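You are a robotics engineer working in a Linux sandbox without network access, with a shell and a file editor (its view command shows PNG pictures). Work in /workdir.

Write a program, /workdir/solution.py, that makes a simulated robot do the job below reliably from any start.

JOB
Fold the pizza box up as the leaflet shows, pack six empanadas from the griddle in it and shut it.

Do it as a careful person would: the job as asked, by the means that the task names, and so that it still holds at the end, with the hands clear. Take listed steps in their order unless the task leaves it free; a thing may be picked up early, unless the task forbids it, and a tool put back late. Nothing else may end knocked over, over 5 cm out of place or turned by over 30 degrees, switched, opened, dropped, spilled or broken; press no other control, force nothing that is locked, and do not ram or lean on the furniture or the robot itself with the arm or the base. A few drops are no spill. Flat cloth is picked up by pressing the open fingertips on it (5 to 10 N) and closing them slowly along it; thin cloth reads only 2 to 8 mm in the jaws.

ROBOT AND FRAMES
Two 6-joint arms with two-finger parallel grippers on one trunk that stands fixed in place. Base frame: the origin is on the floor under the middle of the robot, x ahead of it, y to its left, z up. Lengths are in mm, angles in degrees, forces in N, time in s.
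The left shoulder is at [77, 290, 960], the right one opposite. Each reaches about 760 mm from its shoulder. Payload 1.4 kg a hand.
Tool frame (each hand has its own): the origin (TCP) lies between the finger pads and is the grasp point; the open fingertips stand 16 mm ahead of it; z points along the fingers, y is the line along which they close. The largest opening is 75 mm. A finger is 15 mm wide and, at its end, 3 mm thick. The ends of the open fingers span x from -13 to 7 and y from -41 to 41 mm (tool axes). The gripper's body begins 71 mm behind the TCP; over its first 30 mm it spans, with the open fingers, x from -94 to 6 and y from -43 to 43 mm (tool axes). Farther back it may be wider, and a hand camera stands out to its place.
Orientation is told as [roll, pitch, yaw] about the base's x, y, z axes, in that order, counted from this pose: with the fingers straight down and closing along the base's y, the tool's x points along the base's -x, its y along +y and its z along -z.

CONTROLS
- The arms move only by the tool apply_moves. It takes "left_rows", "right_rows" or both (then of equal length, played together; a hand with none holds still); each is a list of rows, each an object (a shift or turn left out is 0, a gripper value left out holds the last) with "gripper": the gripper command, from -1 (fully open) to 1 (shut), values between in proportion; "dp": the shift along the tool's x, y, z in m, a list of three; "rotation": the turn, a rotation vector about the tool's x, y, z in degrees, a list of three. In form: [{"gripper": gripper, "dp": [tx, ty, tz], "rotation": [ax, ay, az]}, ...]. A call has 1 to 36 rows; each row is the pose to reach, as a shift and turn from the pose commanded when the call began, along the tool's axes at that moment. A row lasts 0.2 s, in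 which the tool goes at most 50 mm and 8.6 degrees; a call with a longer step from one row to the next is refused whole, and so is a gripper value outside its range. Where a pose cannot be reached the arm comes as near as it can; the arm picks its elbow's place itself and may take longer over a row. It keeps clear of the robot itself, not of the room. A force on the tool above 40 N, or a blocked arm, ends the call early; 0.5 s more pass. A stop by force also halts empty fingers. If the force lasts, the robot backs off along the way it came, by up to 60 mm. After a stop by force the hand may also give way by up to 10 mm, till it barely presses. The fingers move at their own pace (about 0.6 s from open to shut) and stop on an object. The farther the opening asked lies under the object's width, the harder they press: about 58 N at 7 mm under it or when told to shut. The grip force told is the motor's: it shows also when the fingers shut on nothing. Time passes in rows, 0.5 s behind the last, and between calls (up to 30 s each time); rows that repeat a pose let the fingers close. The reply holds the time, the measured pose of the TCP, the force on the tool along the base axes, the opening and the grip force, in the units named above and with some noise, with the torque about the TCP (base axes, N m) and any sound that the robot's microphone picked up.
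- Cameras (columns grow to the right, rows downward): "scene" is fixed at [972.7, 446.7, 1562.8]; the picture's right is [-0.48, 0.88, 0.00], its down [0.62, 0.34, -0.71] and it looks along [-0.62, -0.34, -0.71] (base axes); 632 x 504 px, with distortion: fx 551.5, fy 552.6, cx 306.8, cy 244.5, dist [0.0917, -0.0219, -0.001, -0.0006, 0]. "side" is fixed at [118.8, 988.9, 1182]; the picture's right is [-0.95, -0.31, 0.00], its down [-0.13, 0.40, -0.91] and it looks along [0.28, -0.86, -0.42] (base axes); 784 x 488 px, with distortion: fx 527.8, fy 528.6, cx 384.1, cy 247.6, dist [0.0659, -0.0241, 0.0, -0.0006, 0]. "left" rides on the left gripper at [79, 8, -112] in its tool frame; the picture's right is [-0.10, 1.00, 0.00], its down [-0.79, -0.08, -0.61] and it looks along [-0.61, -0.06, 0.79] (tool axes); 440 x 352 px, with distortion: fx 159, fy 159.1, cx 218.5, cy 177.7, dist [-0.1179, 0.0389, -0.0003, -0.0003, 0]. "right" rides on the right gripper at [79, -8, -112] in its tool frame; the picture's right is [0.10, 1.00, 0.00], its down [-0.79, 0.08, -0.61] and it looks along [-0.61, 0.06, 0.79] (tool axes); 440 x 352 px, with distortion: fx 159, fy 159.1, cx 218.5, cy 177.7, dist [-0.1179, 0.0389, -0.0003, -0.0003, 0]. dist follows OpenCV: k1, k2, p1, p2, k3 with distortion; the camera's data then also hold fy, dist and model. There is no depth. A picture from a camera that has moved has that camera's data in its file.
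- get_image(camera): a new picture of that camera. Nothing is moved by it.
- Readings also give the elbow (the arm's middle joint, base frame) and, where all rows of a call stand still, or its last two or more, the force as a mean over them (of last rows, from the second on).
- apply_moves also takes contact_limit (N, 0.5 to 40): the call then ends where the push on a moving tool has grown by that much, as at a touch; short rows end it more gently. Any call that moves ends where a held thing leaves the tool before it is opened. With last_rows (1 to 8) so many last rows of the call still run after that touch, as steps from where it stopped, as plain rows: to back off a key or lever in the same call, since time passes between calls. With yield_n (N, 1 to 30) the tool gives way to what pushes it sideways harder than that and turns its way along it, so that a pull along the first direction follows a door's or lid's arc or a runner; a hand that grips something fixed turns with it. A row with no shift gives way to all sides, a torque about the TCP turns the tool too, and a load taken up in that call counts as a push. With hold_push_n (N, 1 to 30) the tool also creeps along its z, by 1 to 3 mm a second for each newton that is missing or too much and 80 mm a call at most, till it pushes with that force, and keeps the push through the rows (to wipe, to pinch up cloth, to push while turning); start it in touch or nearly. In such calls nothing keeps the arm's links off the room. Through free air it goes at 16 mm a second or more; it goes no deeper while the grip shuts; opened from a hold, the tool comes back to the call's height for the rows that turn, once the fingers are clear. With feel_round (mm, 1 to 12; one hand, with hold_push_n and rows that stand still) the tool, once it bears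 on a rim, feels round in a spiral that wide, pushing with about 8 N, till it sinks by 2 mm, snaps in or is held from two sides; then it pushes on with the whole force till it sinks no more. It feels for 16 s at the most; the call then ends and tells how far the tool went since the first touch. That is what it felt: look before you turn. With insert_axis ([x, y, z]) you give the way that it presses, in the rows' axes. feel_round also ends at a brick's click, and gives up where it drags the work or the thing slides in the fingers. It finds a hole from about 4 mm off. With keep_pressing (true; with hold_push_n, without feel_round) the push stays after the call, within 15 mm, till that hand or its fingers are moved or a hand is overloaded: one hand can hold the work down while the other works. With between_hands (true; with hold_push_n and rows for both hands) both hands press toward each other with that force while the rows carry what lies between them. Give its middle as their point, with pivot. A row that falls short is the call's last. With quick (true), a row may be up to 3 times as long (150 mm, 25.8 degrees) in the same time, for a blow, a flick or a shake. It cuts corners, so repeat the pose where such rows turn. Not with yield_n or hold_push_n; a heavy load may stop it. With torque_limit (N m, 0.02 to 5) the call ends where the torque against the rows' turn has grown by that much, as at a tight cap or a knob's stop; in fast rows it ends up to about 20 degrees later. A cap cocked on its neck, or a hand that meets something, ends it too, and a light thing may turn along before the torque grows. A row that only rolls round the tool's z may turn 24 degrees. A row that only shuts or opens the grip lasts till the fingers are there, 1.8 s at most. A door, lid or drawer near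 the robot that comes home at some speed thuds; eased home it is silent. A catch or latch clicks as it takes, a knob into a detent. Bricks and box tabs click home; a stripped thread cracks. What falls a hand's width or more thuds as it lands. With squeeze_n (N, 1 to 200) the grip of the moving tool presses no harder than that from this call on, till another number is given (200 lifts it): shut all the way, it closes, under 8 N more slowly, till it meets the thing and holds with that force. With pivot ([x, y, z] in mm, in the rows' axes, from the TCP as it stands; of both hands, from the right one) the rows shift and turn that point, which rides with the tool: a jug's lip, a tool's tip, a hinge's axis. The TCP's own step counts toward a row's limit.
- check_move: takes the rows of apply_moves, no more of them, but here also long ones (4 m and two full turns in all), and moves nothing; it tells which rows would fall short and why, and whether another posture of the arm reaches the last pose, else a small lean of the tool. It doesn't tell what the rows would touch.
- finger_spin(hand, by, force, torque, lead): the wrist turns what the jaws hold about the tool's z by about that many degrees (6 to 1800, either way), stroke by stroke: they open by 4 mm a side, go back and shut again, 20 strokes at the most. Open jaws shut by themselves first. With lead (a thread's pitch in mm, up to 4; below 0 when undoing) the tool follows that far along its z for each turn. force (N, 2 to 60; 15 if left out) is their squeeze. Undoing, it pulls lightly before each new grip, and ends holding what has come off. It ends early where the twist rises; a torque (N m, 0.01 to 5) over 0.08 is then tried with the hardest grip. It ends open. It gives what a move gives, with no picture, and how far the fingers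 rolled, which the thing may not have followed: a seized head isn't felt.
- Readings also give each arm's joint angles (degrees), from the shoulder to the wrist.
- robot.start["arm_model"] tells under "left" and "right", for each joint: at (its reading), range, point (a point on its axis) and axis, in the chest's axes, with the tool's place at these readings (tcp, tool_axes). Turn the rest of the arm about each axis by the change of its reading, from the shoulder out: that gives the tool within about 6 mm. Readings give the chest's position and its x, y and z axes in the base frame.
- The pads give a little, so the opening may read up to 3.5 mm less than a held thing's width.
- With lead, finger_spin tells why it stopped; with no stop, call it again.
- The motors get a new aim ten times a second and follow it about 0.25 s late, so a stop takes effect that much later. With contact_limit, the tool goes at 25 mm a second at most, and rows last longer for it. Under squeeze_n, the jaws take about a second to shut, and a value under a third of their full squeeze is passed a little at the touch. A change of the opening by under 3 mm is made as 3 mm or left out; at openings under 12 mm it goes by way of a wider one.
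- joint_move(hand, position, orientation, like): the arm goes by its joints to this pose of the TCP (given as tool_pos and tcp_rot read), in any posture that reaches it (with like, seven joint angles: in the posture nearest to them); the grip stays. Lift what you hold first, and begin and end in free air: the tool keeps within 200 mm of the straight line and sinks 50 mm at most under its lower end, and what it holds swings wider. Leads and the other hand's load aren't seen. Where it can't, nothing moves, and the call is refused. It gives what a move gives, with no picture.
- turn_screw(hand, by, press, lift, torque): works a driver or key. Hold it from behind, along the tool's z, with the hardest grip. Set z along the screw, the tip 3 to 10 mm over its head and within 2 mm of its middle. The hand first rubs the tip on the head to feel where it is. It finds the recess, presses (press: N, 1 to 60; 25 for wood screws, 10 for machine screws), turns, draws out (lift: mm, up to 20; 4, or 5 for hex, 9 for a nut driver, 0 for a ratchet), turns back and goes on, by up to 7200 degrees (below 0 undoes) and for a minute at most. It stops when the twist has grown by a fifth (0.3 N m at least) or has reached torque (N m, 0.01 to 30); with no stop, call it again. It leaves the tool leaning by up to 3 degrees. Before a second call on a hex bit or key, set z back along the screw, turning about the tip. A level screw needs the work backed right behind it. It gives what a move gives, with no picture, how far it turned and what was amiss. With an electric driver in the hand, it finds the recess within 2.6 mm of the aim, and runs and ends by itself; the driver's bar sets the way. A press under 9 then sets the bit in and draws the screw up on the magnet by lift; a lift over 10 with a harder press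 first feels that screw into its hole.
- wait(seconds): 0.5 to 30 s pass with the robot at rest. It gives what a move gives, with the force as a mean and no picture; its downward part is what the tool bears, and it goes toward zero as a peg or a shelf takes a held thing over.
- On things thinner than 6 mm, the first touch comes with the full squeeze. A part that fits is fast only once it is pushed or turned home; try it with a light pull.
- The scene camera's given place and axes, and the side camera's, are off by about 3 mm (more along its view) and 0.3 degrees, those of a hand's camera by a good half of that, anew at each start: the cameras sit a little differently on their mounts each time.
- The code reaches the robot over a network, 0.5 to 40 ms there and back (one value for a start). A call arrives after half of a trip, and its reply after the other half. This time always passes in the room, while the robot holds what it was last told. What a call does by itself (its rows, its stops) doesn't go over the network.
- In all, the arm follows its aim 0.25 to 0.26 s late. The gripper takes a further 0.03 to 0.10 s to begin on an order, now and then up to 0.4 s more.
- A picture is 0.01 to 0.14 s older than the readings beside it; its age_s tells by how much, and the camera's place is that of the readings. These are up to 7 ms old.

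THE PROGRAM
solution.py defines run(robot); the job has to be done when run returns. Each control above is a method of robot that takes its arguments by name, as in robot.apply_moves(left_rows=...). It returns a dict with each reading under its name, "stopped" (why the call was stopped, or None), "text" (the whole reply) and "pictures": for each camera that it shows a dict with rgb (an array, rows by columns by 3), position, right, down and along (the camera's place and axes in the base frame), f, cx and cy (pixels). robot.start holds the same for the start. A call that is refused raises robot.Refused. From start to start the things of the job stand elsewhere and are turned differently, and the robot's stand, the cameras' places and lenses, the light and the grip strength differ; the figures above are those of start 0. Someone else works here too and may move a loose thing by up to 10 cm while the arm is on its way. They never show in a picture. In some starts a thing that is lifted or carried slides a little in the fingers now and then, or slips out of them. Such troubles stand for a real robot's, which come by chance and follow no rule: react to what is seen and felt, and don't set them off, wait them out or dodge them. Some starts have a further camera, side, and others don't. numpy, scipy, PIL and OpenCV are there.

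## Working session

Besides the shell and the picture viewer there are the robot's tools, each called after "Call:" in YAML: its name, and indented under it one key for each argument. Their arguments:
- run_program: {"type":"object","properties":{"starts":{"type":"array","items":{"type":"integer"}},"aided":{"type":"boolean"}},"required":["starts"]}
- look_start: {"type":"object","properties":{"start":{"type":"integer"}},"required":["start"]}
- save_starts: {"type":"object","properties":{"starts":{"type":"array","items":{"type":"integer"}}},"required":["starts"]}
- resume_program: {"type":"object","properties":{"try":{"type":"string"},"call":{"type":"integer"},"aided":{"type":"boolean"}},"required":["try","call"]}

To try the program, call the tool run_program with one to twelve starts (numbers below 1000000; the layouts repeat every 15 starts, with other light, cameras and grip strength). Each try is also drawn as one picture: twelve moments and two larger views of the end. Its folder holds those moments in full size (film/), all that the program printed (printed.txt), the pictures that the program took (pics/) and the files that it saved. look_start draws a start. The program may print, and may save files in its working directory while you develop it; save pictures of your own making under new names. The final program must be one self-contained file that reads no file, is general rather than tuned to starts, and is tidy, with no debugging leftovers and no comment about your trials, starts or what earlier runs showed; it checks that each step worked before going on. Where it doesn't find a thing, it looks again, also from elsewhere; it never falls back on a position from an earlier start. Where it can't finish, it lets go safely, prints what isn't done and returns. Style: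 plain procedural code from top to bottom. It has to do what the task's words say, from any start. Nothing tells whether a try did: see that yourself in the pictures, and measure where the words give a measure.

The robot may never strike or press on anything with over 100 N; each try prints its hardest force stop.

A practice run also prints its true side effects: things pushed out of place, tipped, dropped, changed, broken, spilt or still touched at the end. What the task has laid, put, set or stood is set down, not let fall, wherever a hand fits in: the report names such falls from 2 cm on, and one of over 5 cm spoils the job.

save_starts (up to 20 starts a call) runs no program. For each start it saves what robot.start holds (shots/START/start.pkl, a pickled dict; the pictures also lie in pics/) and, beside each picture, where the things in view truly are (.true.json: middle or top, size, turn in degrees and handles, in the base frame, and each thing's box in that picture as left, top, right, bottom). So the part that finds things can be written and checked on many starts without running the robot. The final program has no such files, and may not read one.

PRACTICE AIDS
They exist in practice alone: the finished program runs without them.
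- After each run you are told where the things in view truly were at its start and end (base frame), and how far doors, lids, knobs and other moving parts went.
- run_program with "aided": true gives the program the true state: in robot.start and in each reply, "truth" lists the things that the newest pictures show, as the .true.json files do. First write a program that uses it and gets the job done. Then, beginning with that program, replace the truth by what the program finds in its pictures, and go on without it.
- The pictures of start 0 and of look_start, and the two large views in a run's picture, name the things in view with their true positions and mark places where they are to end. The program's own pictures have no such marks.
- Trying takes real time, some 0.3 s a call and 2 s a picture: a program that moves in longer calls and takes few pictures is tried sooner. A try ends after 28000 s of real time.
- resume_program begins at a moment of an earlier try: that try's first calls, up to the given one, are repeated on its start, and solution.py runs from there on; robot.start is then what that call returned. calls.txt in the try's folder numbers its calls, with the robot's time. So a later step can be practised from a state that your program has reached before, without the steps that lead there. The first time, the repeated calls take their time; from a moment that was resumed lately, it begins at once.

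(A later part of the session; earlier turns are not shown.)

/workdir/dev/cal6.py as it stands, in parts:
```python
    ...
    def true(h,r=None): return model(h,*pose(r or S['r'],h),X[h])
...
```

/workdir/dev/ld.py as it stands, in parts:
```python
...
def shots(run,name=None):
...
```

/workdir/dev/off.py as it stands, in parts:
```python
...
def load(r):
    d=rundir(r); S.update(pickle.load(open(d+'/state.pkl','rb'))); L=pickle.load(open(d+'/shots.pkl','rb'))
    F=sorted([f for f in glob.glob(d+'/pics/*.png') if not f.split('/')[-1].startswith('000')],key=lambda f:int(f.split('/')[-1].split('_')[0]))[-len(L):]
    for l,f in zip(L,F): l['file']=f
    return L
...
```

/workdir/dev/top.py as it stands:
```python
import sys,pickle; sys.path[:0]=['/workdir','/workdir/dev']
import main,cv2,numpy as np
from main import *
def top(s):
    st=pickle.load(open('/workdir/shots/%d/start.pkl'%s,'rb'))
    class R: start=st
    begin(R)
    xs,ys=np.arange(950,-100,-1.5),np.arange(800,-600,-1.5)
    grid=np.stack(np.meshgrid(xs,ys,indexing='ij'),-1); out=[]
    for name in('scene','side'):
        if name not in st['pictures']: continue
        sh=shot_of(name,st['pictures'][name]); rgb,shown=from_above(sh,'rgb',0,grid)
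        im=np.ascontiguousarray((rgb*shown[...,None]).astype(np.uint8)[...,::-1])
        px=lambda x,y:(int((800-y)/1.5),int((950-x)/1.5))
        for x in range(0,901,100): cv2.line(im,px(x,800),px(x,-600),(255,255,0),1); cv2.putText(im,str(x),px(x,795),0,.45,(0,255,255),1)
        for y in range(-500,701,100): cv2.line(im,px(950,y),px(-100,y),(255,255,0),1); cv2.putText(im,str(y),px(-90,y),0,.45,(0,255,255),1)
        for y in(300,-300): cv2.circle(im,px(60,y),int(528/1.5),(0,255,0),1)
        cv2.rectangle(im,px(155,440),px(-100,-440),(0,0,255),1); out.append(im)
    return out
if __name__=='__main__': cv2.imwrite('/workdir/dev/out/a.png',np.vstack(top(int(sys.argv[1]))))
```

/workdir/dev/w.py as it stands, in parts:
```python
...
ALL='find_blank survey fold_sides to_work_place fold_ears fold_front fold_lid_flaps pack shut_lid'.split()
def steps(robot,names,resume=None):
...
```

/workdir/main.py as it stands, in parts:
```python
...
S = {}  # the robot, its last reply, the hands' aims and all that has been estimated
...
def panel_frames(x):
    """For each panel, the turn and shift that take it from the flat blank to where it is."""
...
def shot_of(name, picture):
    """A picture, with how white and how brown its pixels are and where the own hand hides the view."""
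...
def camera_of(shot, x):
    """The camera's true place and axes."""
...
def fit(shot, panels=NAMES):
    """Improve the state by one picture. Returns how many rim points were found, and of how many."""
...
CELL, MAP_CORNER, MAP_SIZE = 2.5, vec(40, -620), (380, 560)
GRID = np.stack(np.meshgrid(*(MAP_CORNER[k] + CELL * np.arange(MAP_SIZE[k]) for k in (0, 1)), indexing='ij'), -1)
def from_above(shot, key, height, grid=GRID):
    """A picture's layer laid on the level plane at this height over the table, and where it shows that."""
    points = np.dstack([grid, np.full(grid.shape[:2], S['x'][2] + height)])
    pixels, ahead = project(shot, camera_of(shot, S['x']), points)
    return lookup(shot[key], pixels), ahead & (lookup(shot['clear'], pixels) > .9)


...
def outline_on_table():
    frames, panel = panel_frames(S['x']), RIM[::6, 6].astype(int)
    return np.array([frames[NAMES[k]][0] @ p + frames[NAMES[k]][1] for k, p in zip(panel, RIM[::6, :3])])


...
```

```bash
cd /workdir; python3 dev/top.py 4; cat shots/4/pics/000_scene.true.json | cut -c1-2500; cat dev/clear.py dev/dry_more.py
```

```text
{"time_s": 0.0, "things": [{"name": "pizza box", "centre": [331.0, 161.0, 741.0], "size": [203.0, 203.0, 3.0], "yaw": 59.0, "tilt": 0, "foot_top_z": [740.0, 743.0], "box": [275, 194, 403, 281]}, {"name": "empanada", "centre": [583.0, -19.0, 757.0], "size": [83.0, 43.0, 27.0], "yaw": 69.0, "tilt": 0, "foot_top_z": [744.0, 771.0], "box": [397, 321, 436, 353]}, {"name": "pizza box inside", "top": [330.0, 162.0, 743.0], "size": [176.0, 166.0], "yaw": 59.0}, {"name": "empanada", "centre": [551.0, -117.0, 757.0], "size": [83.0, 43.0, 27.0], "yaw": 76.0, "tilt": 0, "foot_top_z": [744.0, 771.0], "box": [360, 350, 399, 386]}, {"name": "empanada", "centre": [625.0, -141.0, 757.0], "size":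 [83.0, 43.0, 27.0], "yaw": 67.0, "tilt": 0, "foot_top_z": [744.0, 771.0], "box": [392, 378, 434, 414]}, {"name": "empanada", "centre": [657.0, -44.0, 757.0], "size": [83.0, 43.0, 27.0], "yaw": 78.0, "tilt": 0, "foot_top_z": [744.0, 771.0], "box": [431, 345, 469, 380]}, {"name": "empanada", "centre": [689.0, 54.0, 757.0], "size": [83.0, 43.0, 27.0], "yaw": 70.0, "tilt": 0, "foot_top_z": [744.0, 771.0], "box": [466, 316, 504, 347]}, {"name": "empanada", "centre": [615.0, 78.0, 757.0], "size": [83.0, 43.0, 27.0], "yaw": 77.0, "tilt": 0, "foot_top_z": [744.0, 771.0], "box": [434, 293, 468, 324]}, {"name": "pizza box left side", "centre": [265.0, 52.0, 741.0], "moves": "turns", "axis": [-0.85, 0.52, 0.0], "pivot": [279.0, 74.0, 741.0], "now": 0.0, "shut_open": [90.0, 0.0], "box": [255, 223, 320, 290]}, {"name": "pizza box back wall", "centre": [223.0, 227.0, 741.0], "moves": "turns", "axis": [0.52, 0.85, 0.0], "pivot": [245.0, 214.0, 741.0], "now": -0.0, "shut_open": [90.0, 0.0], "box": [264, 181, 353, 222]}, {"name": "pizza box front wall", "centre": [440.0, 95.0, 741.0], "moves": "turns", "axis": [-0.52, -0.85, 0.0], "pivot": [418.0, 108.0, 741.0], "now": -0.0, "shut_open": [90.0, 0.0], "box": [321, 247, 418, 299]}, {"name": "pizza box left back ear", "centre": [157.0, 119.0, 741.0], "handles": [[144.0, 139.0, 741.0]], "moves": "turns", "axis": [0.52, 0.85, 0.0], "pivot": [181.0, 103.0, 741.0], "now": 0.0, "shut_open": [90.0, 0.0], "box": [248, 209, 274, 231]}, {"name": "pizza box right side", "centre": [398.0, 269.0, 741.0], "moves": "turns", "axis": [0.85, -0.52, 0.0], "pivot": [384.0, 248.0, 741.0], "now": 0.0, "shut_open": [90.0, 0.0], "box": [353, 187, 422, 246]}, {"name": "pizza box left front ear", "centre": [374.0, -14.0, 741.0], "handles": [[399.0, -17.0, 741.0]],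 "moves": "t
from base import *
import re
from scipy.optimize import least_squares
HP=np.array([[-80,30,-75],[-80,-30,-75],[-5,30,-80],[-5,-30,-80],[-44,0,-120],[-44,0,-166],[79,0,-112],[30,0,-130],[-10,0,-10],[-35,0,-45.]]); HI_=[0,0,0,0,1,1,2,3,4,4]
def balls(h,p,R):
    p,R,sh,el,wr,W,A,Bm=fk(h,ik(h,p,R),True)
    return np.r_[p+HP@R.T,[W+70*Bm[:,0],W+35*Bm[:,0],wr],[wr+(el-wr)*s for s in(.2,.4,.6,.8,1)]]
KIND=np.array(HI_+[5,5,6]+[7]*5)
RAD=np.array([25,45,25,12,25,40,45,40.])
def gap(a,b,r=RAD): r=r[KIND]; return (np.linalg.norm(a[...,:,None,:]-b[...,None,:,:],axis=-1)-r[:,None]-r).min((-1,-2))
def shelf(P,r=RAD,y=(155,855,790)):
    d=np.stack([P[...,0]-y[0],P[...,2]-y[1],y[2]-P[...,2],abs(P[...,1])-440],-1)
    return (np.linalg.norm(np.maximum(d,0),axis=-1)+np.minimum(d.max(-1),0)-r[KIND]).min(-1)
if __name__=='__main__':
    O=pickle.load(open('../runs/035_start6/chk.pkl','rb')); A=[];Sh=[];SN=[]
    for W,t in O:
        m=[(int(k),w) for k,w in re.findall(r'\(row (\d+): ([^;]*);',t)]
        k,w=min(m) if m else (32,'')
        if k==1: continue
        mid=lambda h:balls(h,(W[h][k-2][0]+W[h][min(k-1,30)][0])/2,W[h][0][1])
        if len(W)==2:
            if 'other arm' in w: A.append([mid('left'),mid('right')])
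        else: (Sh if 'body' in w else SN).append(mid('left'))
    A,Sh,SN=map(np.array,(A,Sh,SN))
    res=lambda z: np.r_[gap(A[:,0],A[:,1],z[:8]),shelf(Sh,z[:8],z[8:]),np.minimum(shelf(SN,z[:8],z[8:]),0),(z-np.r_[RAD,155,855,790])*.1]
    z=least_squares(res,np.r_[RAD,155,855,790],loss='soft_l1',f_scale=4).x
    print(z.round(),np.percentile(gap(A[:,0],A[:,1],z[:8]),[2,16,50,84,98]),np.percentile(shelf(Sh,z[:8],z[8:]),[2,16,50,84,98]))
EM=[vec(.7,x,y,5) for x in(242,345,447) for y in(-224,-301)]; INB=[]
def fake_e(views,least=0):
    views=list(views)
    for v,c,r in views: travel('right',v)
    if len(views)==1 and views[0][2]<50: return [vec(.7,*views[0][1],5)]
    return list(INB) if len(views)==1 else list(EM)
main.empanadas_from=fake_e
def done(e,slot,w):
    EM[:]=[x for x in EM if x is not e]; INB.append(vec(.7,*(S['x'][:3]+box_frame()[1]@vec(*slot,0))[:2],S['x'][3])); print(e,slot,w,grip_for(e)[1:])
after('pack_one',done)
main.snap=lambda n: None
def flat():
    travel('left', at((20, 300, 250), ori(0, 0, -5), 75)); return True
main.lid_lies_flat=flat
after('tuck',lambda: seta('lid',92))
def shut():
    for v in main.FRONT_VIEWS: travel('right',v)
    return True
main.lid_is_shut=shut

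def lc(e,view):
    travel('right',view); return e
main.look_closely=lc
after('swing_lid',lambda: seta('lid',58))
```

View /workdir/dev/out/a.png

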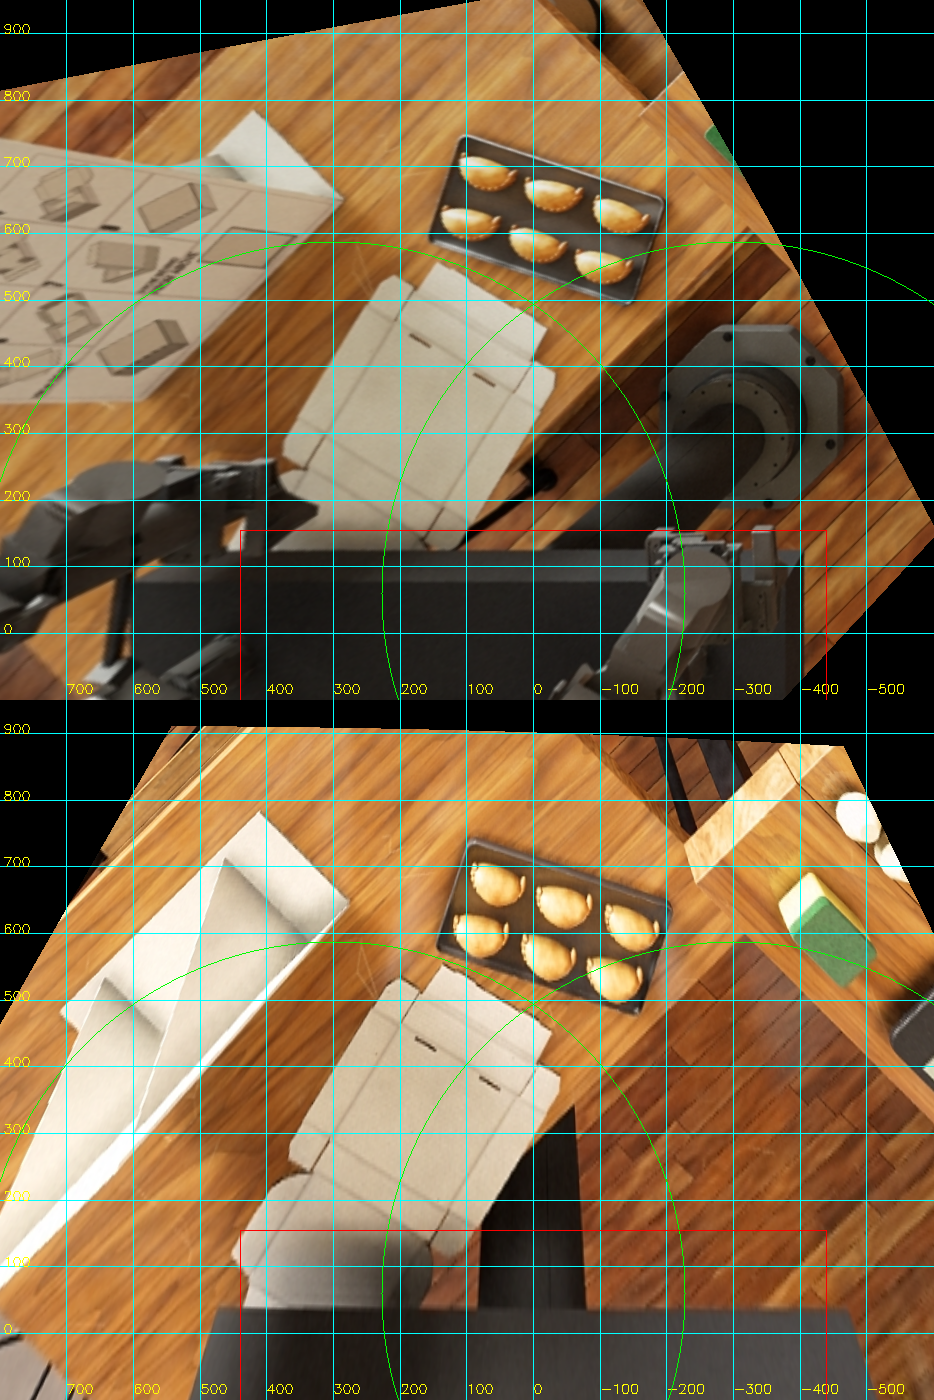

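View /workdir/runs/120_start4/pics/000_scene.png

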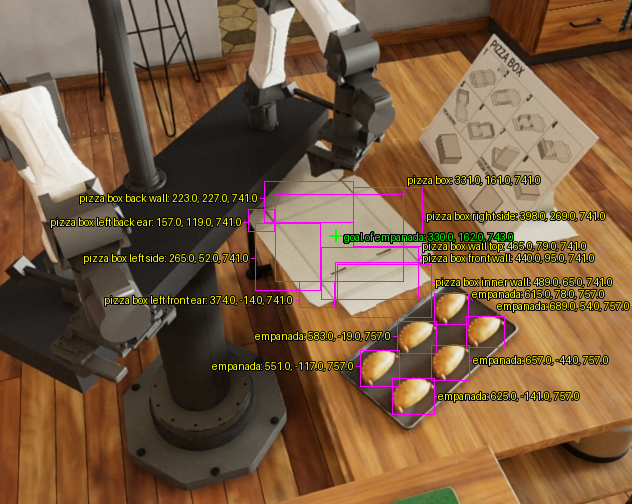

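```bash
cd /workdir; cp main.py dev/good_119.py; cp -r src dev/src_119; head -48 runs/112_start4/log.txt | cut -c1-330; cat dev/ld.py; ls runs/119_start61/pics | head -8; python3 - <<'E'
import json
d=json.load(open('/workdir/shots/4/pics/000_scene.true.json'))
for t in d['things']:
    if 'pizza box' not in t['name'] and t['name']!='empanada': print(t)
E
```

```text
.  fit scene None 180/215 [331.9 164.6 744.   58.3]
.  fit side None 239/267 [332.9 164.6 742.1  58.4]
.  fit right None 62/92 [332.9 164.7 742.2  58.4]
.  fit left None 119/128 [332.3 164.2 740.9  58.4]
>> find_blank t0/9 box 332,164,58 err [ 1.  3. -1.]  box=(331,161,741,59,0)
MARK find_blank 0
.1 park/travel:690 r[-589,-288,230][-525,-249,230] F[1,4,-2] w75/0 
.2 calibrate/travel:797 l[-23,-37,151][41,3,151] F[2,-5,1] w75/0 
.  fit left 3 99/114 [331.6 164.1 740.9  58.4]
.4 calibrate/travel:797 l[-32,-138,100][31,-98,100] F[-1,7,-1] w75/0 
.  fit left 5 74/86 [331.5 163.6 740.4  58.5]
.6 calibrate/travel:797 l[-33,-48,100][36,-78,100] F[1,4,0] w75/0 
.  fit left 7 77/80 [331.7 163.8 741.   58.5]
.8 calibrate/travel:797 l[-30,-81,112][10,-145,112] F[-1,-6,0] w75/0 
.  fit left 9 89/98 [331.4 163.9 741.2  58.5]
.10 calibrate/travel:797 l[-1,41,83][35,-17,114] F[1,5,1] w75/0 
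.  fit left 11 100/106 [331.  163.7 741.8  58.5]
.12 calibrate/travel:797 l[27,58,114][63,0,83] F[1,-4,1] w75/0 
.  fit left 13 102/110 [330.9 163.6 742.1  58.5]
.14 calibrate/travel:797 l[89,99,87][139,43,87] F[1,3,2] w75/0 
.  fit left 15 93/96 [330.8 163.6 742.   58.5]
.16 calibrate/travel:797 l[111,91,108][186,92,108] F[-3,2,0] w75/0 
.  fit left 17 93/104 [330.9 163.5 742.1  58.5]
.18 calibrate/travel:797 l[129,80,80][182,112,122] F[0,0,-3] w75/0 
.  fit left 19 51/56 [330.9 163.6 742.1  58.5]
.20 calibrate/travel:797 l[94,59,124][147,90,81] F[3,-1,-3] w75/0 
.  fit left 21 93/98 [330.9 163.6 741.8  58.5]
.22 calibrate/travel:797 l[147,54,108][146,128,108] F[-2,1,1] w75/0 
.  fit left 23 121/129 [330.9 163.6 741.9  58.5]
.24 calibrate/travel:797 l[55,-2,99][60,73,100] F[0,3,-1] w75/0 
.  fit left 25 92/98 [330.8 163.6 741.9  58.5]
.26 calibrate/travel:797 l[27,17,89][90,56,89] F[0,-1,0] w75/0 
.  fit left 27 89/99 [330.8 163.6 741.9  58.5]
>> calibrate t38/54 box 331,164,58 err [-0.  3. -1.]  
MARK survey 27
28 look/travel:773 l[-42,140,82][29,143,105] F[-21,22,2] w75/0  left hand out of reach, : row 6 (row 6: the arm would meet the robot's body; short by 10.0 mm and 3.0 degrees)
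!! look a move fell short
== back_off 
29 back_off/take_aim:603 
30 persist/back_off:850 l[-41,142,83][30,145,107] F[0,1,3] w75/0 
31 back_off/take_aim:603 
32 persist/back_off:850 r[-589,-288,228][-525,-249,228] F[0,0,0] w75/0 
33 travel_if_free/travel:668 l[-39,142,86][33,145,109] F[484,-267,135] w75/0  left hand out of reach, : row 1 (row 1: the arm would meet the robot's body; short by 19.0 mm and 3.0 degrees)
.37 travel_if_free/travel:668 r[-588,-289,229][-524,-249,229] F[1,-1,1] w75/0 
38 travel_if_free/travel:668 l[-39,142,86][33,145,109] F[484,-267,135] w75/0  left hand out of reach, : row 1 (row 1: the arm would meet the robot's body; short by 23.0 mm and 3.0 degrees)
.42 travel_if_free/travel:668 r[-587,-288,229][-523,-249,229] F[-1,0,1] w75/0 
43 look/travel:773 l[-39,141,86][33,145,109] F[-30,18,-4] w75/0  left hand out of reach, : row 1 (row 1: the arm would meet the robot's body; short by 10.0 mm and 4.0 degrees)
!! look a move fell short
import sys,glob,pickle; sys.path.insert(0,'/workdir')
import main
from main import *
np.set_printoptions(precision=1,suppress=True,linewidth=200)
def shots(run,name=None):
    for d in sorted(glob.glob('/workdir/runs/%s*/'%run)):
        L=pickle.load(open(d+'shots.pkl','rb')); F=sorted(glob.glob(d+'pics/*.png'),key=lambda f:int(f.split('/')[-1].split('_')[0]))[-len(L):]
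        for s,f in zip(L,F):
            f=[f]; assert f[0].endswith(s['name']+'.png')
            if name and s['name']!=name: continue
            def get(s=s,f=f):
                S.update(x=s['x'].copy(),cov=s['cov'].copy(),reply=s['reply'])
                return shot_of(s['name'],dict(s['pic'],rgb=cv2.imread(f[0])[...,::-1]))
            yield d.split('/')[-2],s,get
000_left.json
000_left.png
000_right.json
000_right.png
000_scene.json
000_scene.png
000_side.json
000_side.png
```

```bash
cd /workdir; cat > dev/maps.py <<'E'
import sys,glob,pickle; sys.path[:0]=['/workdir']
import main,cv2,numpy as np
from main import *
def marks(name):
    L={}
    for f in sorted(glob.glob('/workdir/runs/11[1-9]*/mark_%s.pkl'%name)+glob.glob('/workdir/runs/1[2-9]*/mark_%s.pkl'%name)):
        L[int(f.split('start')[1].split('/')[0])%15]=f
    return dict(sorted(L.items()))
def load(f): S.clear(); S.update(pickle.load(open(f,'rb'))['S'])
if __name__=='__main__':
    ims=[]
    for k,f in marks('survey').items():
        load(f); im=np.zeros(MAP_SIZE+(3,),np.uint8)
        im[S['seen']>0]=(40,70,110); im[(S['bare']<.3*S['seen'])]=(150,150,150); im[S['space']<0]=(255,255,255)
        for p in outline_on_table(): cv2.circle(im,tuple(np.rint((p[1::-1]-MAP_CORNER[::-1])/CELL).astype(int).tolist()),1,(0,255,0),-1)
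        for x in(200,300,400,500,600): im[int((x-40)/2.5),::3]=(255,255,0)
        for y in(0,200,400,600): im[::3,int((y+620)/2.5)]=(255,255,0)
        im=np.ascontiguousarray(im[300::-1,:110:-1]); cv2.putText(im,str(k),(5,25),0,.8,(0,0,255),2); ims.append(im)
    while len(ims)%4: ims.append(0*ims[0])
    cv2.imwrite('/workdir/dev/out/a.png',np.vstack([np.hstack(ims[i:i+4]) for i in range(0,len(ims),4)]))
E
python3 dev/maps.py
```

```text
(no output)
```

View /workdir/dev/out/a.png

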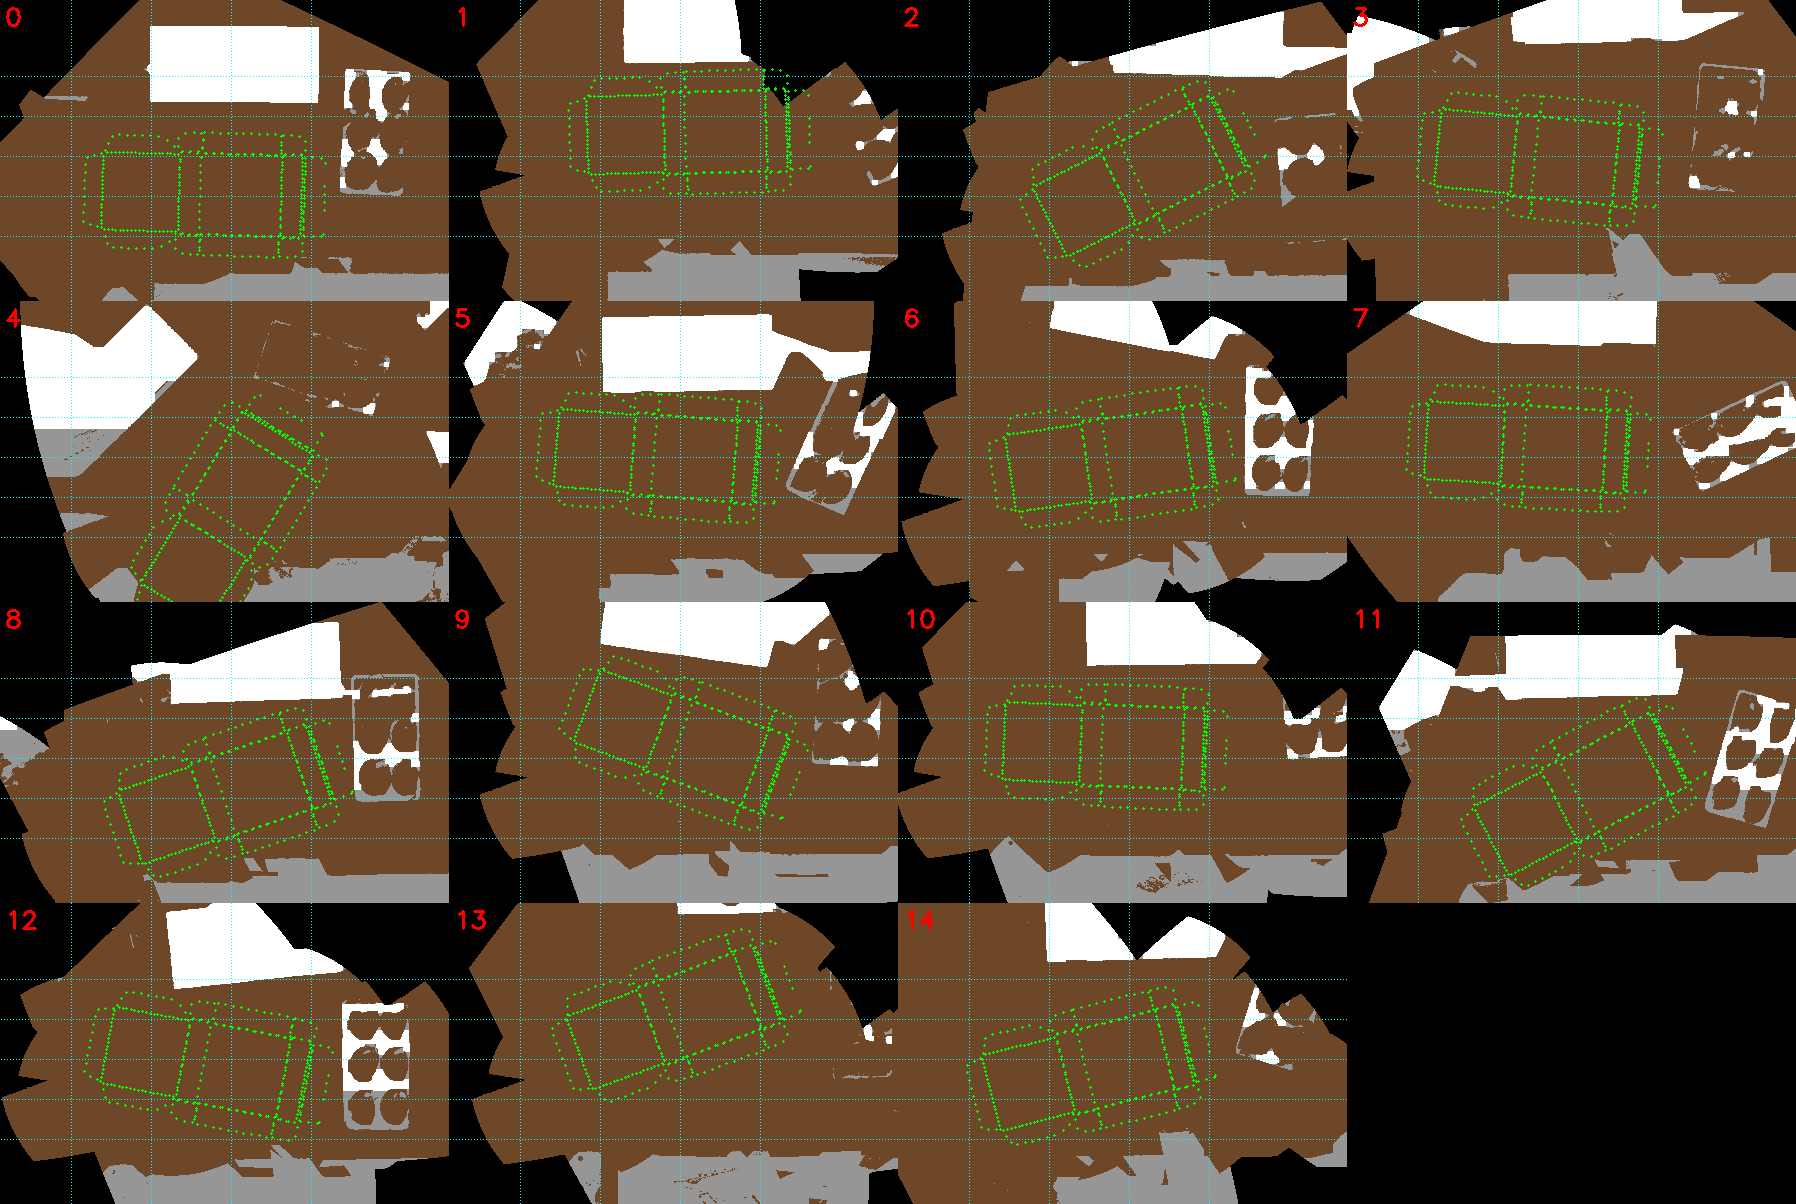

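```bash
cd /workdir; cat > dev/maps2.py <<'E'
import sys,glob,pickle; sys.path[:0]=['/workdir','/workdir/dev']
from maps import *
import ld
def stacks(run):
    d=glob.glob('/workdir/runs/%s/'%run)[0]; m=pickle.load(open(d+'mark_survey.pkl','rb')); out=[]
    for _,s,get in ld.shots(run):
        if s['n']>m['D']['n']: break
        sh=get(); S['x']=m['S']['x'].copy() if 0 else S['x']; fit(sh); out.append((sh,S['x'].copy()))
    for name in('scene','side','left','right'):
        f=d+'pics/000_%s'%name
        if os.path.exists(f+'.png') and name in('scene','side'):
            j=json.load(open(f+'.json')); j['rgb']=cv2.imread(f+'.png')[...,::-1]; out.append((shot_of(name,j),m['S']['x']))
    return out
import os,json
if __name__=='__main__':
    R={}
    for run in sys.argv[1:]:
        L=[]
        for sh,x in stacks(run):
            S['x']=x; rgb,shown=from_above(sh,'rgb',0); eye=camera_of(sh,x)[0]
            shown&=np.linalg.norm(GRID-eye[:2],axis=-1)<1.5*(eye[2]-x[2]); L.append((rgb.astype(np.uint8),shown,x))
        R[run]=L
    pickle.dump(R,open('/workdir/dev/out/stacks.pkl','wb'))
E
cat runs/119_start61/pics/000_scene.json | cut -c1-500; time python3 dev/maps2.py $(ls runs | grep ^119); ls runs/112_start4/pics | wc -l
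```

```text
{"position": [0.6, 1095.7, 1537.1], "right": [-0.9069, -0.4213, 0.0], "down": [-0.2258, 0.4862, -0.8442], "along": [0.3556, -0.7656, -0.536], "f": 680.6, "cx": 306.8, "cy": 244.5, "fy": 682.0, "dist": [0.0917, -0.0219, -0.001, -0.0006, 0], "model": "radial", "age_s": 0.086}
0
real	0m10.962s
user	0m10.756s
sys	0m1.177s
ls: cannot access 'runs/112_start4/pics': No such file or directory
```

```bash
cd /workdir; cat > solution.py <<'E'
from w import *
def run(robot): steps(robot,ALL[:2])
E
cat dev/solution_dev.py; ls -la w.py 2>&1 | head -2
```

```text
import sys; sys.path.insert(0,'/workdir/dev')
from w import *
def run(robot): steps(robot,ALL,resume='106')
ls: cannot access 'w.py': No such file or directory
```

```bash
cd /workdir; cat > solution.py <<'E'
import sys; sys.path.insert(0,'/workdir/dev')
from w import *
def run(robot): steps(robot,ALL[:2])
E
```

```text
(no output)
```

Call:
run_program:
  starts: [4,19,34,5,11]
  aided: true

```text
start 4: the program ran to its end; ended at 35 s after 27 calls; force stops 0; side effects: none; picture: runs/121_start4/film.png
truly, at the start (base frame, mm): pizza box middle [331.0, 161.0, 741.0], turned 59.0 degrees; empanada middle [583.0, -19.0, 757.0], turned 69.0 degrees; pizza box inside top [330.0, 162.0, 743.0], turned 59.0 degrees; empanada middle [551.0, -117.0, 757.0], turned 76.0 degrees; empanada middle [625.0, -141.0, 757.0], turned 67.0 degrees; empanada middle [657.0, -44.0, 757.0], turned 78.0 degrees; empanada middle [689.0, 54.0, 757.0], turned 70.0 degrees; empanada middle [615.0, 78.0, 757.0], turned 77.0 degrees; pizza box left side middle [265.0, 52.0, 741.0], turned to 0.0 degrees (shut 90.0, open 0.0); pizza box back wall middle [223.0, 227.0, 741.0], turned to -0.0 degrees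 (shut 90.0, open 0.0); pizza box front wall middle [440.0, 95.0, 741.0], turned to -0.0 degrees (shut 90.0, open 0.0); pizza box left back ear middle [157.0, 119.0, 741.0], turned to 0.0 degrees (shut 90.0, open 0.0); pizza box right side middle [398.0, 269.0, 741.0], turned to 0.0 degrees (shut 90.0, open 0.0); pizza box left front ear middle [374.0, -14.0, 741.0], turned to -0.0 degrees (shut 90.0, open 0.0); pizza box wall top middle [465.0, 79.0, 741.0], turned to -0.0 degrees (shut 90.0, open 0.0); pizza box inner wall middle [489.0, 65.0, 741.0], turned to -0.0 degrees (shut 90.0, open 0.0)
truly, at the end (base frame, mm): pizza box middle [331.0, 161.0, 741.0], turned 59.0 degrees; empanada middle [583.0, -19.0, 757.0], turned 69.0 degrees; pizza box inside top [330.0, 162.0, 743.0], turned 59.0 degrees; empanada middle [551.0, -117.0, 757.0], turned 76.0 degrees; empanada middle [625.0, -141.0, 757.0], turned 67.0 degrees; empanada middle [657.0, -44.0, 757.0], turned 78.0 degrees; empanada middle [689.0, 54.0, 757.0], turned 70.0 degrees; empanada middle [615.0, 78.0, 757.0], turned 77.0 degrees; pizza box right side middle [398.0, 269.0, 741.0], turned to 0.0 degrees (shut 90.0, open 0.0); pizza box back wall middle [223.0, 227.0, 741.0], turned to -0.0 degrees (shut 90.0, open 0.0); pizza box right back ear middle [290.0, 335.0, 741.0], turned to 0.0 degrees (shut 90.0, open 0.0); pizza box front wall middle [440.0, 95.0, 741.0], turned to -0.0 degrees (shut 90.0, open 0.0); pizza box right front ear middle [506.0, 203.0, 741.0], turned to -0.0 degrees (shut 90.0, open 0.0); pizza box left side middle [265.0, 52.0, 741.0], turned to 0.0 degrees (shut 90.0, open 0.0); pizza box wall top middle [465.0, 79.0, 741.0], turned to -0.0 degrees (shut 90.0, open 0.0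); pizza box left back ear middle [157.0, 119.0, 741.0], turned to 0.0 degrees (shut 90.0, open 0.0)
truly, parts that move: pizza box left side turns from 90 (shut) to 0 (open) degrees: 0 at the start, 0 to 0 on the way, 0 at the end; pizza box back wall turns from 90 (shut) to 0 (open) degrees: -0 at the start, -0 to -0 on the way, -0 at the end; pizza box front wall turns from 90 (shut) to 0 (open) degrees: -0 at the start, -0 to -0 on the way, -0 at the end; pizza box left back ear turns from 90 (shut) to 0 (open) degrees: 0 at the start, 0 to 0 on the way, 0 at the end; pizza box right side turns from 90 (shut) to 0 (open) degrees: 0 at the start, 0 to 0 on the way, 0 at the end; pizza box left front ear turns from 90 (shut) to 0 (open) degrees: -0 at the start, -0 to -0 on the way, -0 at the end; pizza box wall top turns from 90 (shut) to 0 (open) degrees: -0 at the start, -0 to -0 on the way, -0 at the end; pizza box inner wall turns from 90 (shut) to 0 (open) degrees: -0 at the start, -0 to -0 on the way, -0 at the end

start 19: the program ran to its end; ended at 35 s after 27 calls; force stops 0; side effects: none; picture: runs/121_start19/film.png
truly, at the start (base frame, mm): pizza box middle [331.0, 161.0, 741.0], turned 59.0 degrees; empanada middle [583.0, -19.0, 757.0], turned 69.0 degrees; pizza box inside top [330.0, 162.0, 743.0], turned 59.0 degrees; empanada middle [551.0, -117.0, 757.0], turned 76.0 degrees; empanada middle [625.0, -141.0, 757.0], turned 67.0 degrees; empanada middle [657.0, -44.0, 757.0], turned 78.0 degrees; empanada middle [689.0, 54.0, 757.0], turned 70.0 degrees; empanada middle [615.0, 78.0, 757.0], turned 77.0 degrees; pizza box left side middle [265.0, 52.0, 741.0], turned to 0.0 degrees (shut 90.0, open 0.0); pizza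 box back wall middle [223.0, 227.0, 741.0], turned to -0.0 degrees (shut 90.0, open 0.0); pizza box front wall middle [440.0, 95.0, 741.0], turned to -0.0 degrees (shut 90.0, open 0.0); pizza box left back ear middle [157.0, 119.0, 741.0], turned to 0.0 degrees (shut 90.0, open 0.0); pizza box right side middle [398.0, 269.0, 741.0], turned to 0.0 degrees (shut 90.0, open 0.0); pizza box left front ear middle [374.0, -14.0, 741.0], turned to -0.0 degrees (shut 90.0, open 0.0); pizza box wall top middle [465.0, 79.0, 741.0], turned to -0.0 degrees (shut 90.0, open 0.0); pizza box right back ear middle [290.0, 335.0, 741.0], turned to 0.0 degrees (shut 90.0, open 0.0)
truly, at the end (base frame, mm): pizza box middle [331.0, 161.0, 741.0], turned 59.0 degrees; empanada middle [583.0, -19.0, 757.0], turned 69.0 degrees; pizza box inside top [330.0, 162.0, 743.0], turned 59.0 degrees; empanada middle [551.0, -117.0, 757.0], turned 76.0 degrees; empanada middle [625.0, -141.0, 757.0], turned 67.0 degrees; empanada middle [657.0, -44.0, 757.0], turned 78.0 degrees; empanada middle [689.0, 54.0, 757.0], turned 70.0 degrees; empanada middle [615.0, 78.0, 757.0], turned 77.0 degrees; pizza box right side middle [398.0, 269.0, 741.0], turned to 0.0 degrees (shut 90.0, open 0.0); pizza box back wall middle [223.0, 227.0, 741.0], turned to -0.0 degrees (shut 90.0, open 0.0); pizza box right back ear middle [290.0, 335.0, 741.0], turned to 0.0 degrees (shut 90.0, open 0.0); pizza box front wall middle [440.0, 95.0, 741.0], turned to -0.0 degrees (shut 90.0, open 0.0); pizza box right front ear middle [506.0, 203.0, 741.0], turned to -0.0 degrees (shut 90.0, open 0.0); pizza box left side middle [265.0, 52.0, 741.0], turned to 0.0 degrees (shut 90.0, open 0.0); pizza box wall top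 middle [465.0, 79.0, 741.0], turned to -0.0 degrees (shut 90.0, open 0.0); pizza box left back ear middle [157.0, 119.0, 741.0], turned to 0.0 degrees (shut 90.0, open 0.0)
truly, parts that move: pizza box left side turns from 90 (shut) to 0 (open) degrees: 0 at the start, 0 to 0 on the way, 0 at the end; pizza box back wall turns from 90 (shut) to 0 (open) degrees: -0 at the start, -0 to -0 on the way, -0 at the end; pizza box front wall turns from 90 (shut) to 0 (open) degrees: -0 at the start, -0 to -0 on the way, -0 at the end; pizza box left back ear turns from 90 (shut) to 0 (open) degrees: 0 at the start, 0 to 0 on the way, 0 at the end; pizza box right side turns from 90 (shut) to 0 (open) degrees: 0 at the start, 0 to 0 on the way, 0 at the end; pizza box left front ear turns from 90 (shut) to 0 (open) degrees: -0 at the start, -0 to -0 on the way, -0 at the end; pizza box wall top turns from 90 (shut) to 0 (open) degrees: -0 at the start, -0 to -0 on the way, -0 at the end; pizza box right back ear turns from 90 (shut) to 0 (open) degrees: 0 at the start, 0 to 0 on the way, 0 at the end

start 34: the program ran to its end; ended at 36 s after 27 calls; force stops 0; side effects: none; picture: runs/121_start34/film.png
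truly, at the start (base frame, mm): pizza box middle [331.0, 161.0, 741.0], turned 59.0 degrees; empanada middle [583.0, -19.0, 757.0], turned 69.0 degrees; pizza box inside top [330.0, 162.0, 743.0], turned 59.0 degrees; empanada middle [551.0, -117.0, 757.0], turned 76.0 degrees; empanada middle [625.0, -141.0, 757.0], turned 67.0 degrees; empanada middle [657.0, -44.0, 757.0], turned 78.0 degrees; empanada middle [689.0, 54.0, 757.0], turned 70.0 degrees; empanada middle [615.0, 78.0, 757.0], turned 77.0 degrees; pizza box left side middle [265.0, 52.0, 741.0], turned to 0.0 degrees (shut 90.0, open 0.0); pizza box back wall middle [223.0, 227.0, 741.0], turned to -0.0 degrees (shut 90.0, open 0.0); pizza box front wall middle [440.0, 95.0, 741.0], turned to -0.0 degrees (shut 90.0, open 0.0); pizza box left back ear middle [157.0, 119.0, 741.0], turned to 0.0 degrees (shut 90.0, open 0.0); pizza box left front ear middle [374.0, -14.0, 741.0], turned to -0.0 degrees (shut 90.0, open 0.0); pizza box wall top middle [465.0, 79.0, 741.0], turned to -0.0 degrees (shut 90.0, open 0.0); pizza box right side middle [398.0, 269.0, 741.0], turned to 0.0 degrees (shut 90.0, open 0.0); pizza box inner wall middle [489.0, 65.0, 741.0], turned to -0.0 degrees (shut 90.0, open 0.0)
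truly, at the end (base frame, mm): pizza box middle [331.0, 161.0, 741.0], turned 59.0 degrees; empanada middle [583.0, -19.0, 757.0], turned 69.0 degrees; pizza box inside top [330.0, 162.0, 743.0], turned 59.0 degrees; empanada middle [551.0, -117.0, 757.0], turned 76.0 degrees; empanada middle [625.0, -141.0, 757.0], turned 67.0 degrees; empanada middle [657.0, -44.0, 757.0], turned 78.0 degrees; empanada middle [689.0, 54.0, 757.0], turned 70.0 degrees; empanada middle [615.0, 78.0, 757.0], turned 77.0 degrees; pizza box right side middle [398.0, 269.0, 741.0], turned to 0.0 degrees (shut 90.0, open 0.0); pizza box back wall middle [223.0, 227.0, 741.0], turned to -0.0 degrees (shut 90.0, open 0.0); pizza box right back ear middle [290.0, 335.0, 741.0], turned to 0.0 degrees (shut 90.0, open 0.0); pizza box front wall middle [440.0, 95.0, 741.0], turned to -0.0 degrees (shut 90.0, open 0.0); pizza box right front ear middle [506.0, 203.0, 741.0], turned to -0.0 degrees (shut 90.0, open 0.0); pizza box left side middle [265.0, 52.0, 741.0], turned to 0.0 degrees (shut 90.0, open 0.0); pizza box wall top middle [465.0, 79.0, 741.0], turned to -0.0 degrees (shut 90.0, open 0.0); pizza box left back ear middle [157.0, 119.0, 741.0], turned to 0.0 degrees (shut 90.0, open 0.0)
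truly, parts that move: pizza box left side turns from 90 (shut) to 0 (open) degrees: 0 at the start, 0 to 0 on the way, 0 at the end; pizza box back wall turns from 90 (shut) to 0 (open) degrees: -0 at the start, -0 to -0 on the way, -0 at the end; pizza box front wall turns from 90 (shut) to 0 (open) degrees: -0 at the start, -0 to -0 on the way, -0 at the end; pizza box left back ear turns from 90 (shut) to 0 (open) degrees: 0 at the start, 0 to 0 on the way, 0 at the end; pizza box left front ear turns from 90 (shut) to 0 (open) degrees: -0 at the start, -0 to -0 on the way, -0 at the end; pizza box wall top turns from 90 (shut) to 0 (open) degrees: -0 at the start, -0 to -0 on the way, -0 at the end; pizza box right side turns from 90 (shut) to 0 (open) degrees: 0 at the start, 0 to 0 on the way, 0 at the end; pizza box inner wall turns from 90 (shut) to 0 (open) degrees: -0 at the start, -0 to -0 on the way, -0 at the end

start 5: the program ran to its end; ended at 36 s after 27 calls; force stops 0; side effects: none; picture: runs/121_start5/film.png
truly, at the start (base frame, mm): pizza box middle [398.0, 165.0, 741.0], turned -4.0 degrees; empanada middle [352.0, -120.0, 757.0], turned 154.0 degrees; pizza box inside top [398.0, 167.0, 743.0], turned -4.0 degrees; empanada middle [507.0, -276.0, 757.0], turned 160.0 degrees; empanada middle [446.0, -163.0, 757.0], turned 162.0 degrees; empanada middle [539.0, -205.0, 757.0], turned 151.0 degrees; empanada middle [413.0, -234.0, 757.0], turned 153.0 degrees; empanada middle [320.0, -191.0, 757.0], turned 161.0 degrees; pizza box left front ear middle [261.0, 48.0, 741.0], turned to -0.0 degrees (shut 90.0, open 0.0); pizza box front wall middle [388.0, 38.0, 741.0], turned to -0.0 degrees (shut 90.0, open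 0.0); pizza box left side middle [271.0, 175.0, 741.0], turned to 0.0 degrees (shut 90.0, open 0.0); pizza box wall top middle [385.0, 9.0, 741.0], turned to -0.0 degrees (shut 90.0, open 0.0); pizza box inner wall middle [383.0, -19.0, 741.0], turned to -0.0 degrees (shut 90.0, open 0.0); griddle middle [430.0, -197.0, 745.0], turned 66.0 degrees; pizza box right front ear middle [514.0, 28.0, 741.0], turned to -0.0 degrees (shut 90.0, open 0.0); pizza box left back ear middle [281.0, 301.0, 741.0], turned to 0.0 degrees (shut 90.0, open 0.0)
truly, at the end (base frame, mm): pizza box middle [398.0, 165.0, 741.0], turned -4.0 degrees; empanada middle [352.0, -120.0, 757.0], turned 154.0 degrees; pizza box inside top [398.0, 167.0, 743.0], turned -4.0 degrees; empanada middle [507.0, -276.0, 757.0], turned 160.0 degrees; empanada middle [446.0, -163.0, 757.0], turned 162.0 degrees; empanada middle [539.0, -205.0, 757.0], turned 151.0 degrees; empanada middle [413.0, -234.0, 757.0], turned 153.0 degrees; empanada middle [320.0, -191.0, 757.0], turned 161.0 degrees; pizza box back wall middle [408.0, 292.0, 741.0], turned to -0.0 degrees (shut 90.0, open 0.0); pizza box right back ear middle [534.0, 281.0, 741.0], turned to 0.0 degrees (shut 90.0, open 0.0); pizza box lid middle [417.0, 413.0, 741.0], turned to 0.0 degrees (shut 90.0, open 0.0); sponge middle [210.0, -540.0, 836.0], turned 0.0 degrees; pizza box left back ear middle [281.0, 301.0, 741.0], turned to 0.0 degrees (shut 90.0, open 0.0); pizza box right lid wing middle [534.0, 408.0, 741.0], turned to 0.0 degrees (shut 90.0, open 0.0); pizza box right side middle [524.0, 155.0, 741.0], turned to 0.0 degrees (shut 90.0, open 0.0); pizza box left lid wing middle [300.0, 426.0, 741.0], turned to 0.0 degrees (shut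 90.0, open 0.0)
truly, parts that move: pizza box left front ear turns from 90 (shut) to 0 (open) degrees: -0 at the start, -0 to -0 on the way, -0 at the end; pizza box front wall turns from 90 (shut) to 0 (open) degrees: -0 at the start, -0 to -0 on the way, -0 at the end; pizza box left side turns from 90 (shut) to 0 (open) degrees: 0 at the start, 0 to 0 on the way, 0 at the end; pizza box wall top turns from 90 (shut) to 0 (open) degrees: -0 at the start, -0 to -0 on the way, -0 at the end; pizza box inner wall turns from 90 (shut) to 0 (open) degrees: -0 at the start, -0 to -0 on the way, -0 at the end; pizza box right front ear turns from 90 (shut) to 0 (open) degrees: -0 at the start, -0 to -0 on the way, -0 at the end; pizza box left back ear turns from 90 (shut) to 0 (open) degrees: 0 at the start, 0 to 0 on the way, 0 at the end; pizza box right side turns from 90 (shut) to 0 (open) degrees: 0 at the start, 0 to 0 on the way, 0 at the end

start 11: the program ran to its end; ended at 37 s after 27 calls; force stops 0; side effects: none; picture: runs/121_start11/film.png
truly, at the start (base frame, mm): pizza box middle [351.0, 110.0, 741.0], turned 27.0 degrees; empanada middle [409.0, -199.0, 757.0], turned 169.0 degrees; pizza box inside top [351.0, 112.0, 743.0], turned 27.0 degrees; empanada middle [507.0, -228.0, 757.0], turned 158.0 degrees; empanada middle [288.0, -244.0, 757.0], turned 168.0 degrees; empanada middle [386.0, -273.0, 757.0], turned 160.0 degrees; empanada middle [310.0, -169.0, 757.0], turned 161.0 degrees; empanada middle [485.0, -303.0, 757.0], turned 167.0 degrees; griddle middle [398.0, -234.0, 745.0], turned 73.0 degrees; pizza box left side middle [238.0, 52.0, 741.0], turned to 0.0 degrees (shut 90.0, open 0.0); pizza box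 left front ear middle [297.0, -62.0, 741.0], turned to -0.0 degrees (shut 90.0, open 0.0); pizza box left back ear middle [180.0, 164.0, 741.0], turned to 0.0 degrees (shut 90.0, open 0.0); pizza box front wall middle [410.0, -3.0, 741.0], turned to -0.0 degrees (shut 90.0, open 0.0); pizza box inner wall middle [436.0, -54.0, 741.0], turned to 0.0 degrees (shut 90.0, open 0.0); pizza box wall top middle [423.0, -29.0, 741.0], turned to -0.0 degrees (shut 90.0, open 0.0); pizza box back wall middle [293.0, 223.0, 741.0], turned to -0.0 degrees (shut 90.0, open 0.0)
truly, at the end (base frame, mm): pizza box middle [351.0, 110.0, 741.0], turned 27.0 degrees; empanada middle [409.0, -199.0, 757.0], turned 169.0 degrees; pizza box inside top [351.0, 112.0, 743.0], turned 27.0 degrees; empanada middle [507.0, -228.0, 757.0], turned 158.0 degrees; empanada middle [288.0, -244.0, 757.0], turned 168.0 degrees; empanada middle [386.0, -273.0, 757.0], turned 160.0 degrees; empanada middle [310.0, -169.0, 757.0], turned 161.0 degrees; empanada middle [485.0, -303.0, 757.0], turned 167.0 degrees; pizza box back wall middle [293.0, 223.0, 741.0], turned to -0.0 degrees (shut 90.0, open 0.0); pizza box right back ear middle [406.0, 281.0, 741.0], turned to 0.0 degrees (shut 90.0, open 0.0); pizza box lid middle [237.0, 332.0, 741.0], turned to -0.0 degrees (shut 90.0, open 0.0); pizza box right side middle [464.0, 168.0, 741.0], turned to 0.0 degrees (shut 90.0, open 0.0); pizza box left back ear middle [180.0, 164.0, 741.0], turned to 0.0 degrees (shut 90.0, open 0.0); pizza box right lid wing middle [340.0, 388.0, 741.0], turned to 0.0 degrees (shut 90.0, open 0.0); sponge middle [210.0, -590.0, 836.0], turned 0.0 degrees; pizza box left side middle [238.0, 52.0, 741.0], turned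 to 0.0 degrees (shut 90.0, open 0.0)
truly, parts that move: pizza box left side turns from 90 (shut) to 0 (open) degrees: 0 at the start, 0 to 0 on the way, 0 at the end; pizza box left front ear turns from 90 (shut) to 0 (open) degrees: -0 at the start, -0 to -0 on the way, -0 at the end; pizza box left back ear turns from 90 (shut) to 0 (open) degrees: 0 at the start, 0 to 0 on the way, 0 at the end; pizza box front wall turns from 90 (shut) to 0 (open) degrees: -0 at the start, -0 to -0 on the way, -0 at the end; pizza box inner wall turns from 90 (shut) to 0 (open) degrees: 0 at the start, 0 to 0 on the way, 0 at the end; pizza box wall top turns from 90 (shut) to 0 (open) degrees: -0 at the start, -0 to -0 on the way, -0 at the end; pizza box back wall turns from 90 (shut) to 0 (open) degrees: -0 at the start, -0 to -0 on the way, -0 at the end; pizza box right side turns from 90 (shut) to 0 (open) degrees: 0 at the start, 0 to 0 on the way, 0 at the end
```

```bash
cd /workdir; python3 dev/maps2.py $(ls runs | grep -E '^(119|121)'); cat > dev/maps3.py <<'E'
import sys,glob,pickle; sys.path[:0]=['/workdir','/workdir/dev']
from maps import *
R=pickle.load(open('/workdir/dev/out/stacks.pkl','rb')); ims=[]
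for run,L in sorted(R.items(),key=lambda a:int(a[0].split('start')[1])%15):
    seen=np.zeros(MAP_SIZE); bare=np.zeros(MAP_SIZE)
    for rgb,shown,x in L:
        S['x']=x; rgb=rgb.astype(np.float32); brown=1-(rgb[...,2]+8)/(rgb[...,0]+8)
        card=np.zeros(MAP_SIZE,np.uint8)
        for name,(A,t) in panel_frames(x).items():
            corners=np.c_[PANELS[name][3],np.zeros(len(PANELS[name][3]))]@A.T+t
            cv2.fillConvexPoly(card,np.rint((corners[:,1::-1]-MAP_CORNER[::-1])/CELL).astype(np.int32),1)
        card=cv2.dilate(card,np.ones((5,5)))>0
        wood=shown&(brown>.36)
        wood&=rgb[...,0]>float(sys.argv[1])*np.median(rgb[...,0][wood])
        seen+=shown; bare+=shown&(wood|card)
    im=np.zeros(MAP_SIZE+(3,),np.uint8); im[seen>0]=(40,70,110); raw=bare<float(sys.argv[2])*seen; im[raw]=(150,150,150)
    taken=raw&((GRID[...,0]>470)|((abs(GRID[...,1]-200)>200)&(GRID[...,0]>320)))
    taken=cv2.morphologyEx(taken.astype(np.uint8),cv2.MORPH_OPEN,np.ones((3,3)))
    taken=cv2.morphologyEx(taken,cv2.MORPH_CLOSE,np.ones((21,21))); im[taken>0]=255
    for p in outline_on_table(): cv2.circle(im,tuple(np.rint((p[1::-1]-MAP_CORNER[::-1])/CELL).astype(int).tolist()),1,(0,255,0),-1)
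    for x in(200,300,400,500,600): im[int((x-40)/2.5),::3]=(255,255,0)
    for y in(0,200,400,600): im[::3,int((y+620)/2.5)]=(255,255,0)
    im=np.ascontiguousarray(im[300::-1,:110:-1]); cv2.putText(im,str(int(run.split('start')[1])%15),(5,25),0,.8,(0,0,255),2); ims.append(im)
while len(ims)%5: ims.append(0*ims[0])
cv2.imwrite('/workdir/dev/out/a.png',cv2.resize(np.vstack([np.hstack(ims[i:i+5]) for i in range(0,len(ims),5)]),None,fx=.8,fy=.8,interpolation=cv2.INTER_AREA))
E
python3 dev/maps3.py .68 .3
```

```text
numpy/_core/fromnumeric.py:3860: RuntimeWarning: Mean of empty slice.
  return _methods._mean(a, axis=axis, dtype=dtype,
numpy/_core/_methods.py:144: RuntimeWarning: invalid value encountered in divide
  ret = ret.dtype.type(ret / rcount)
```

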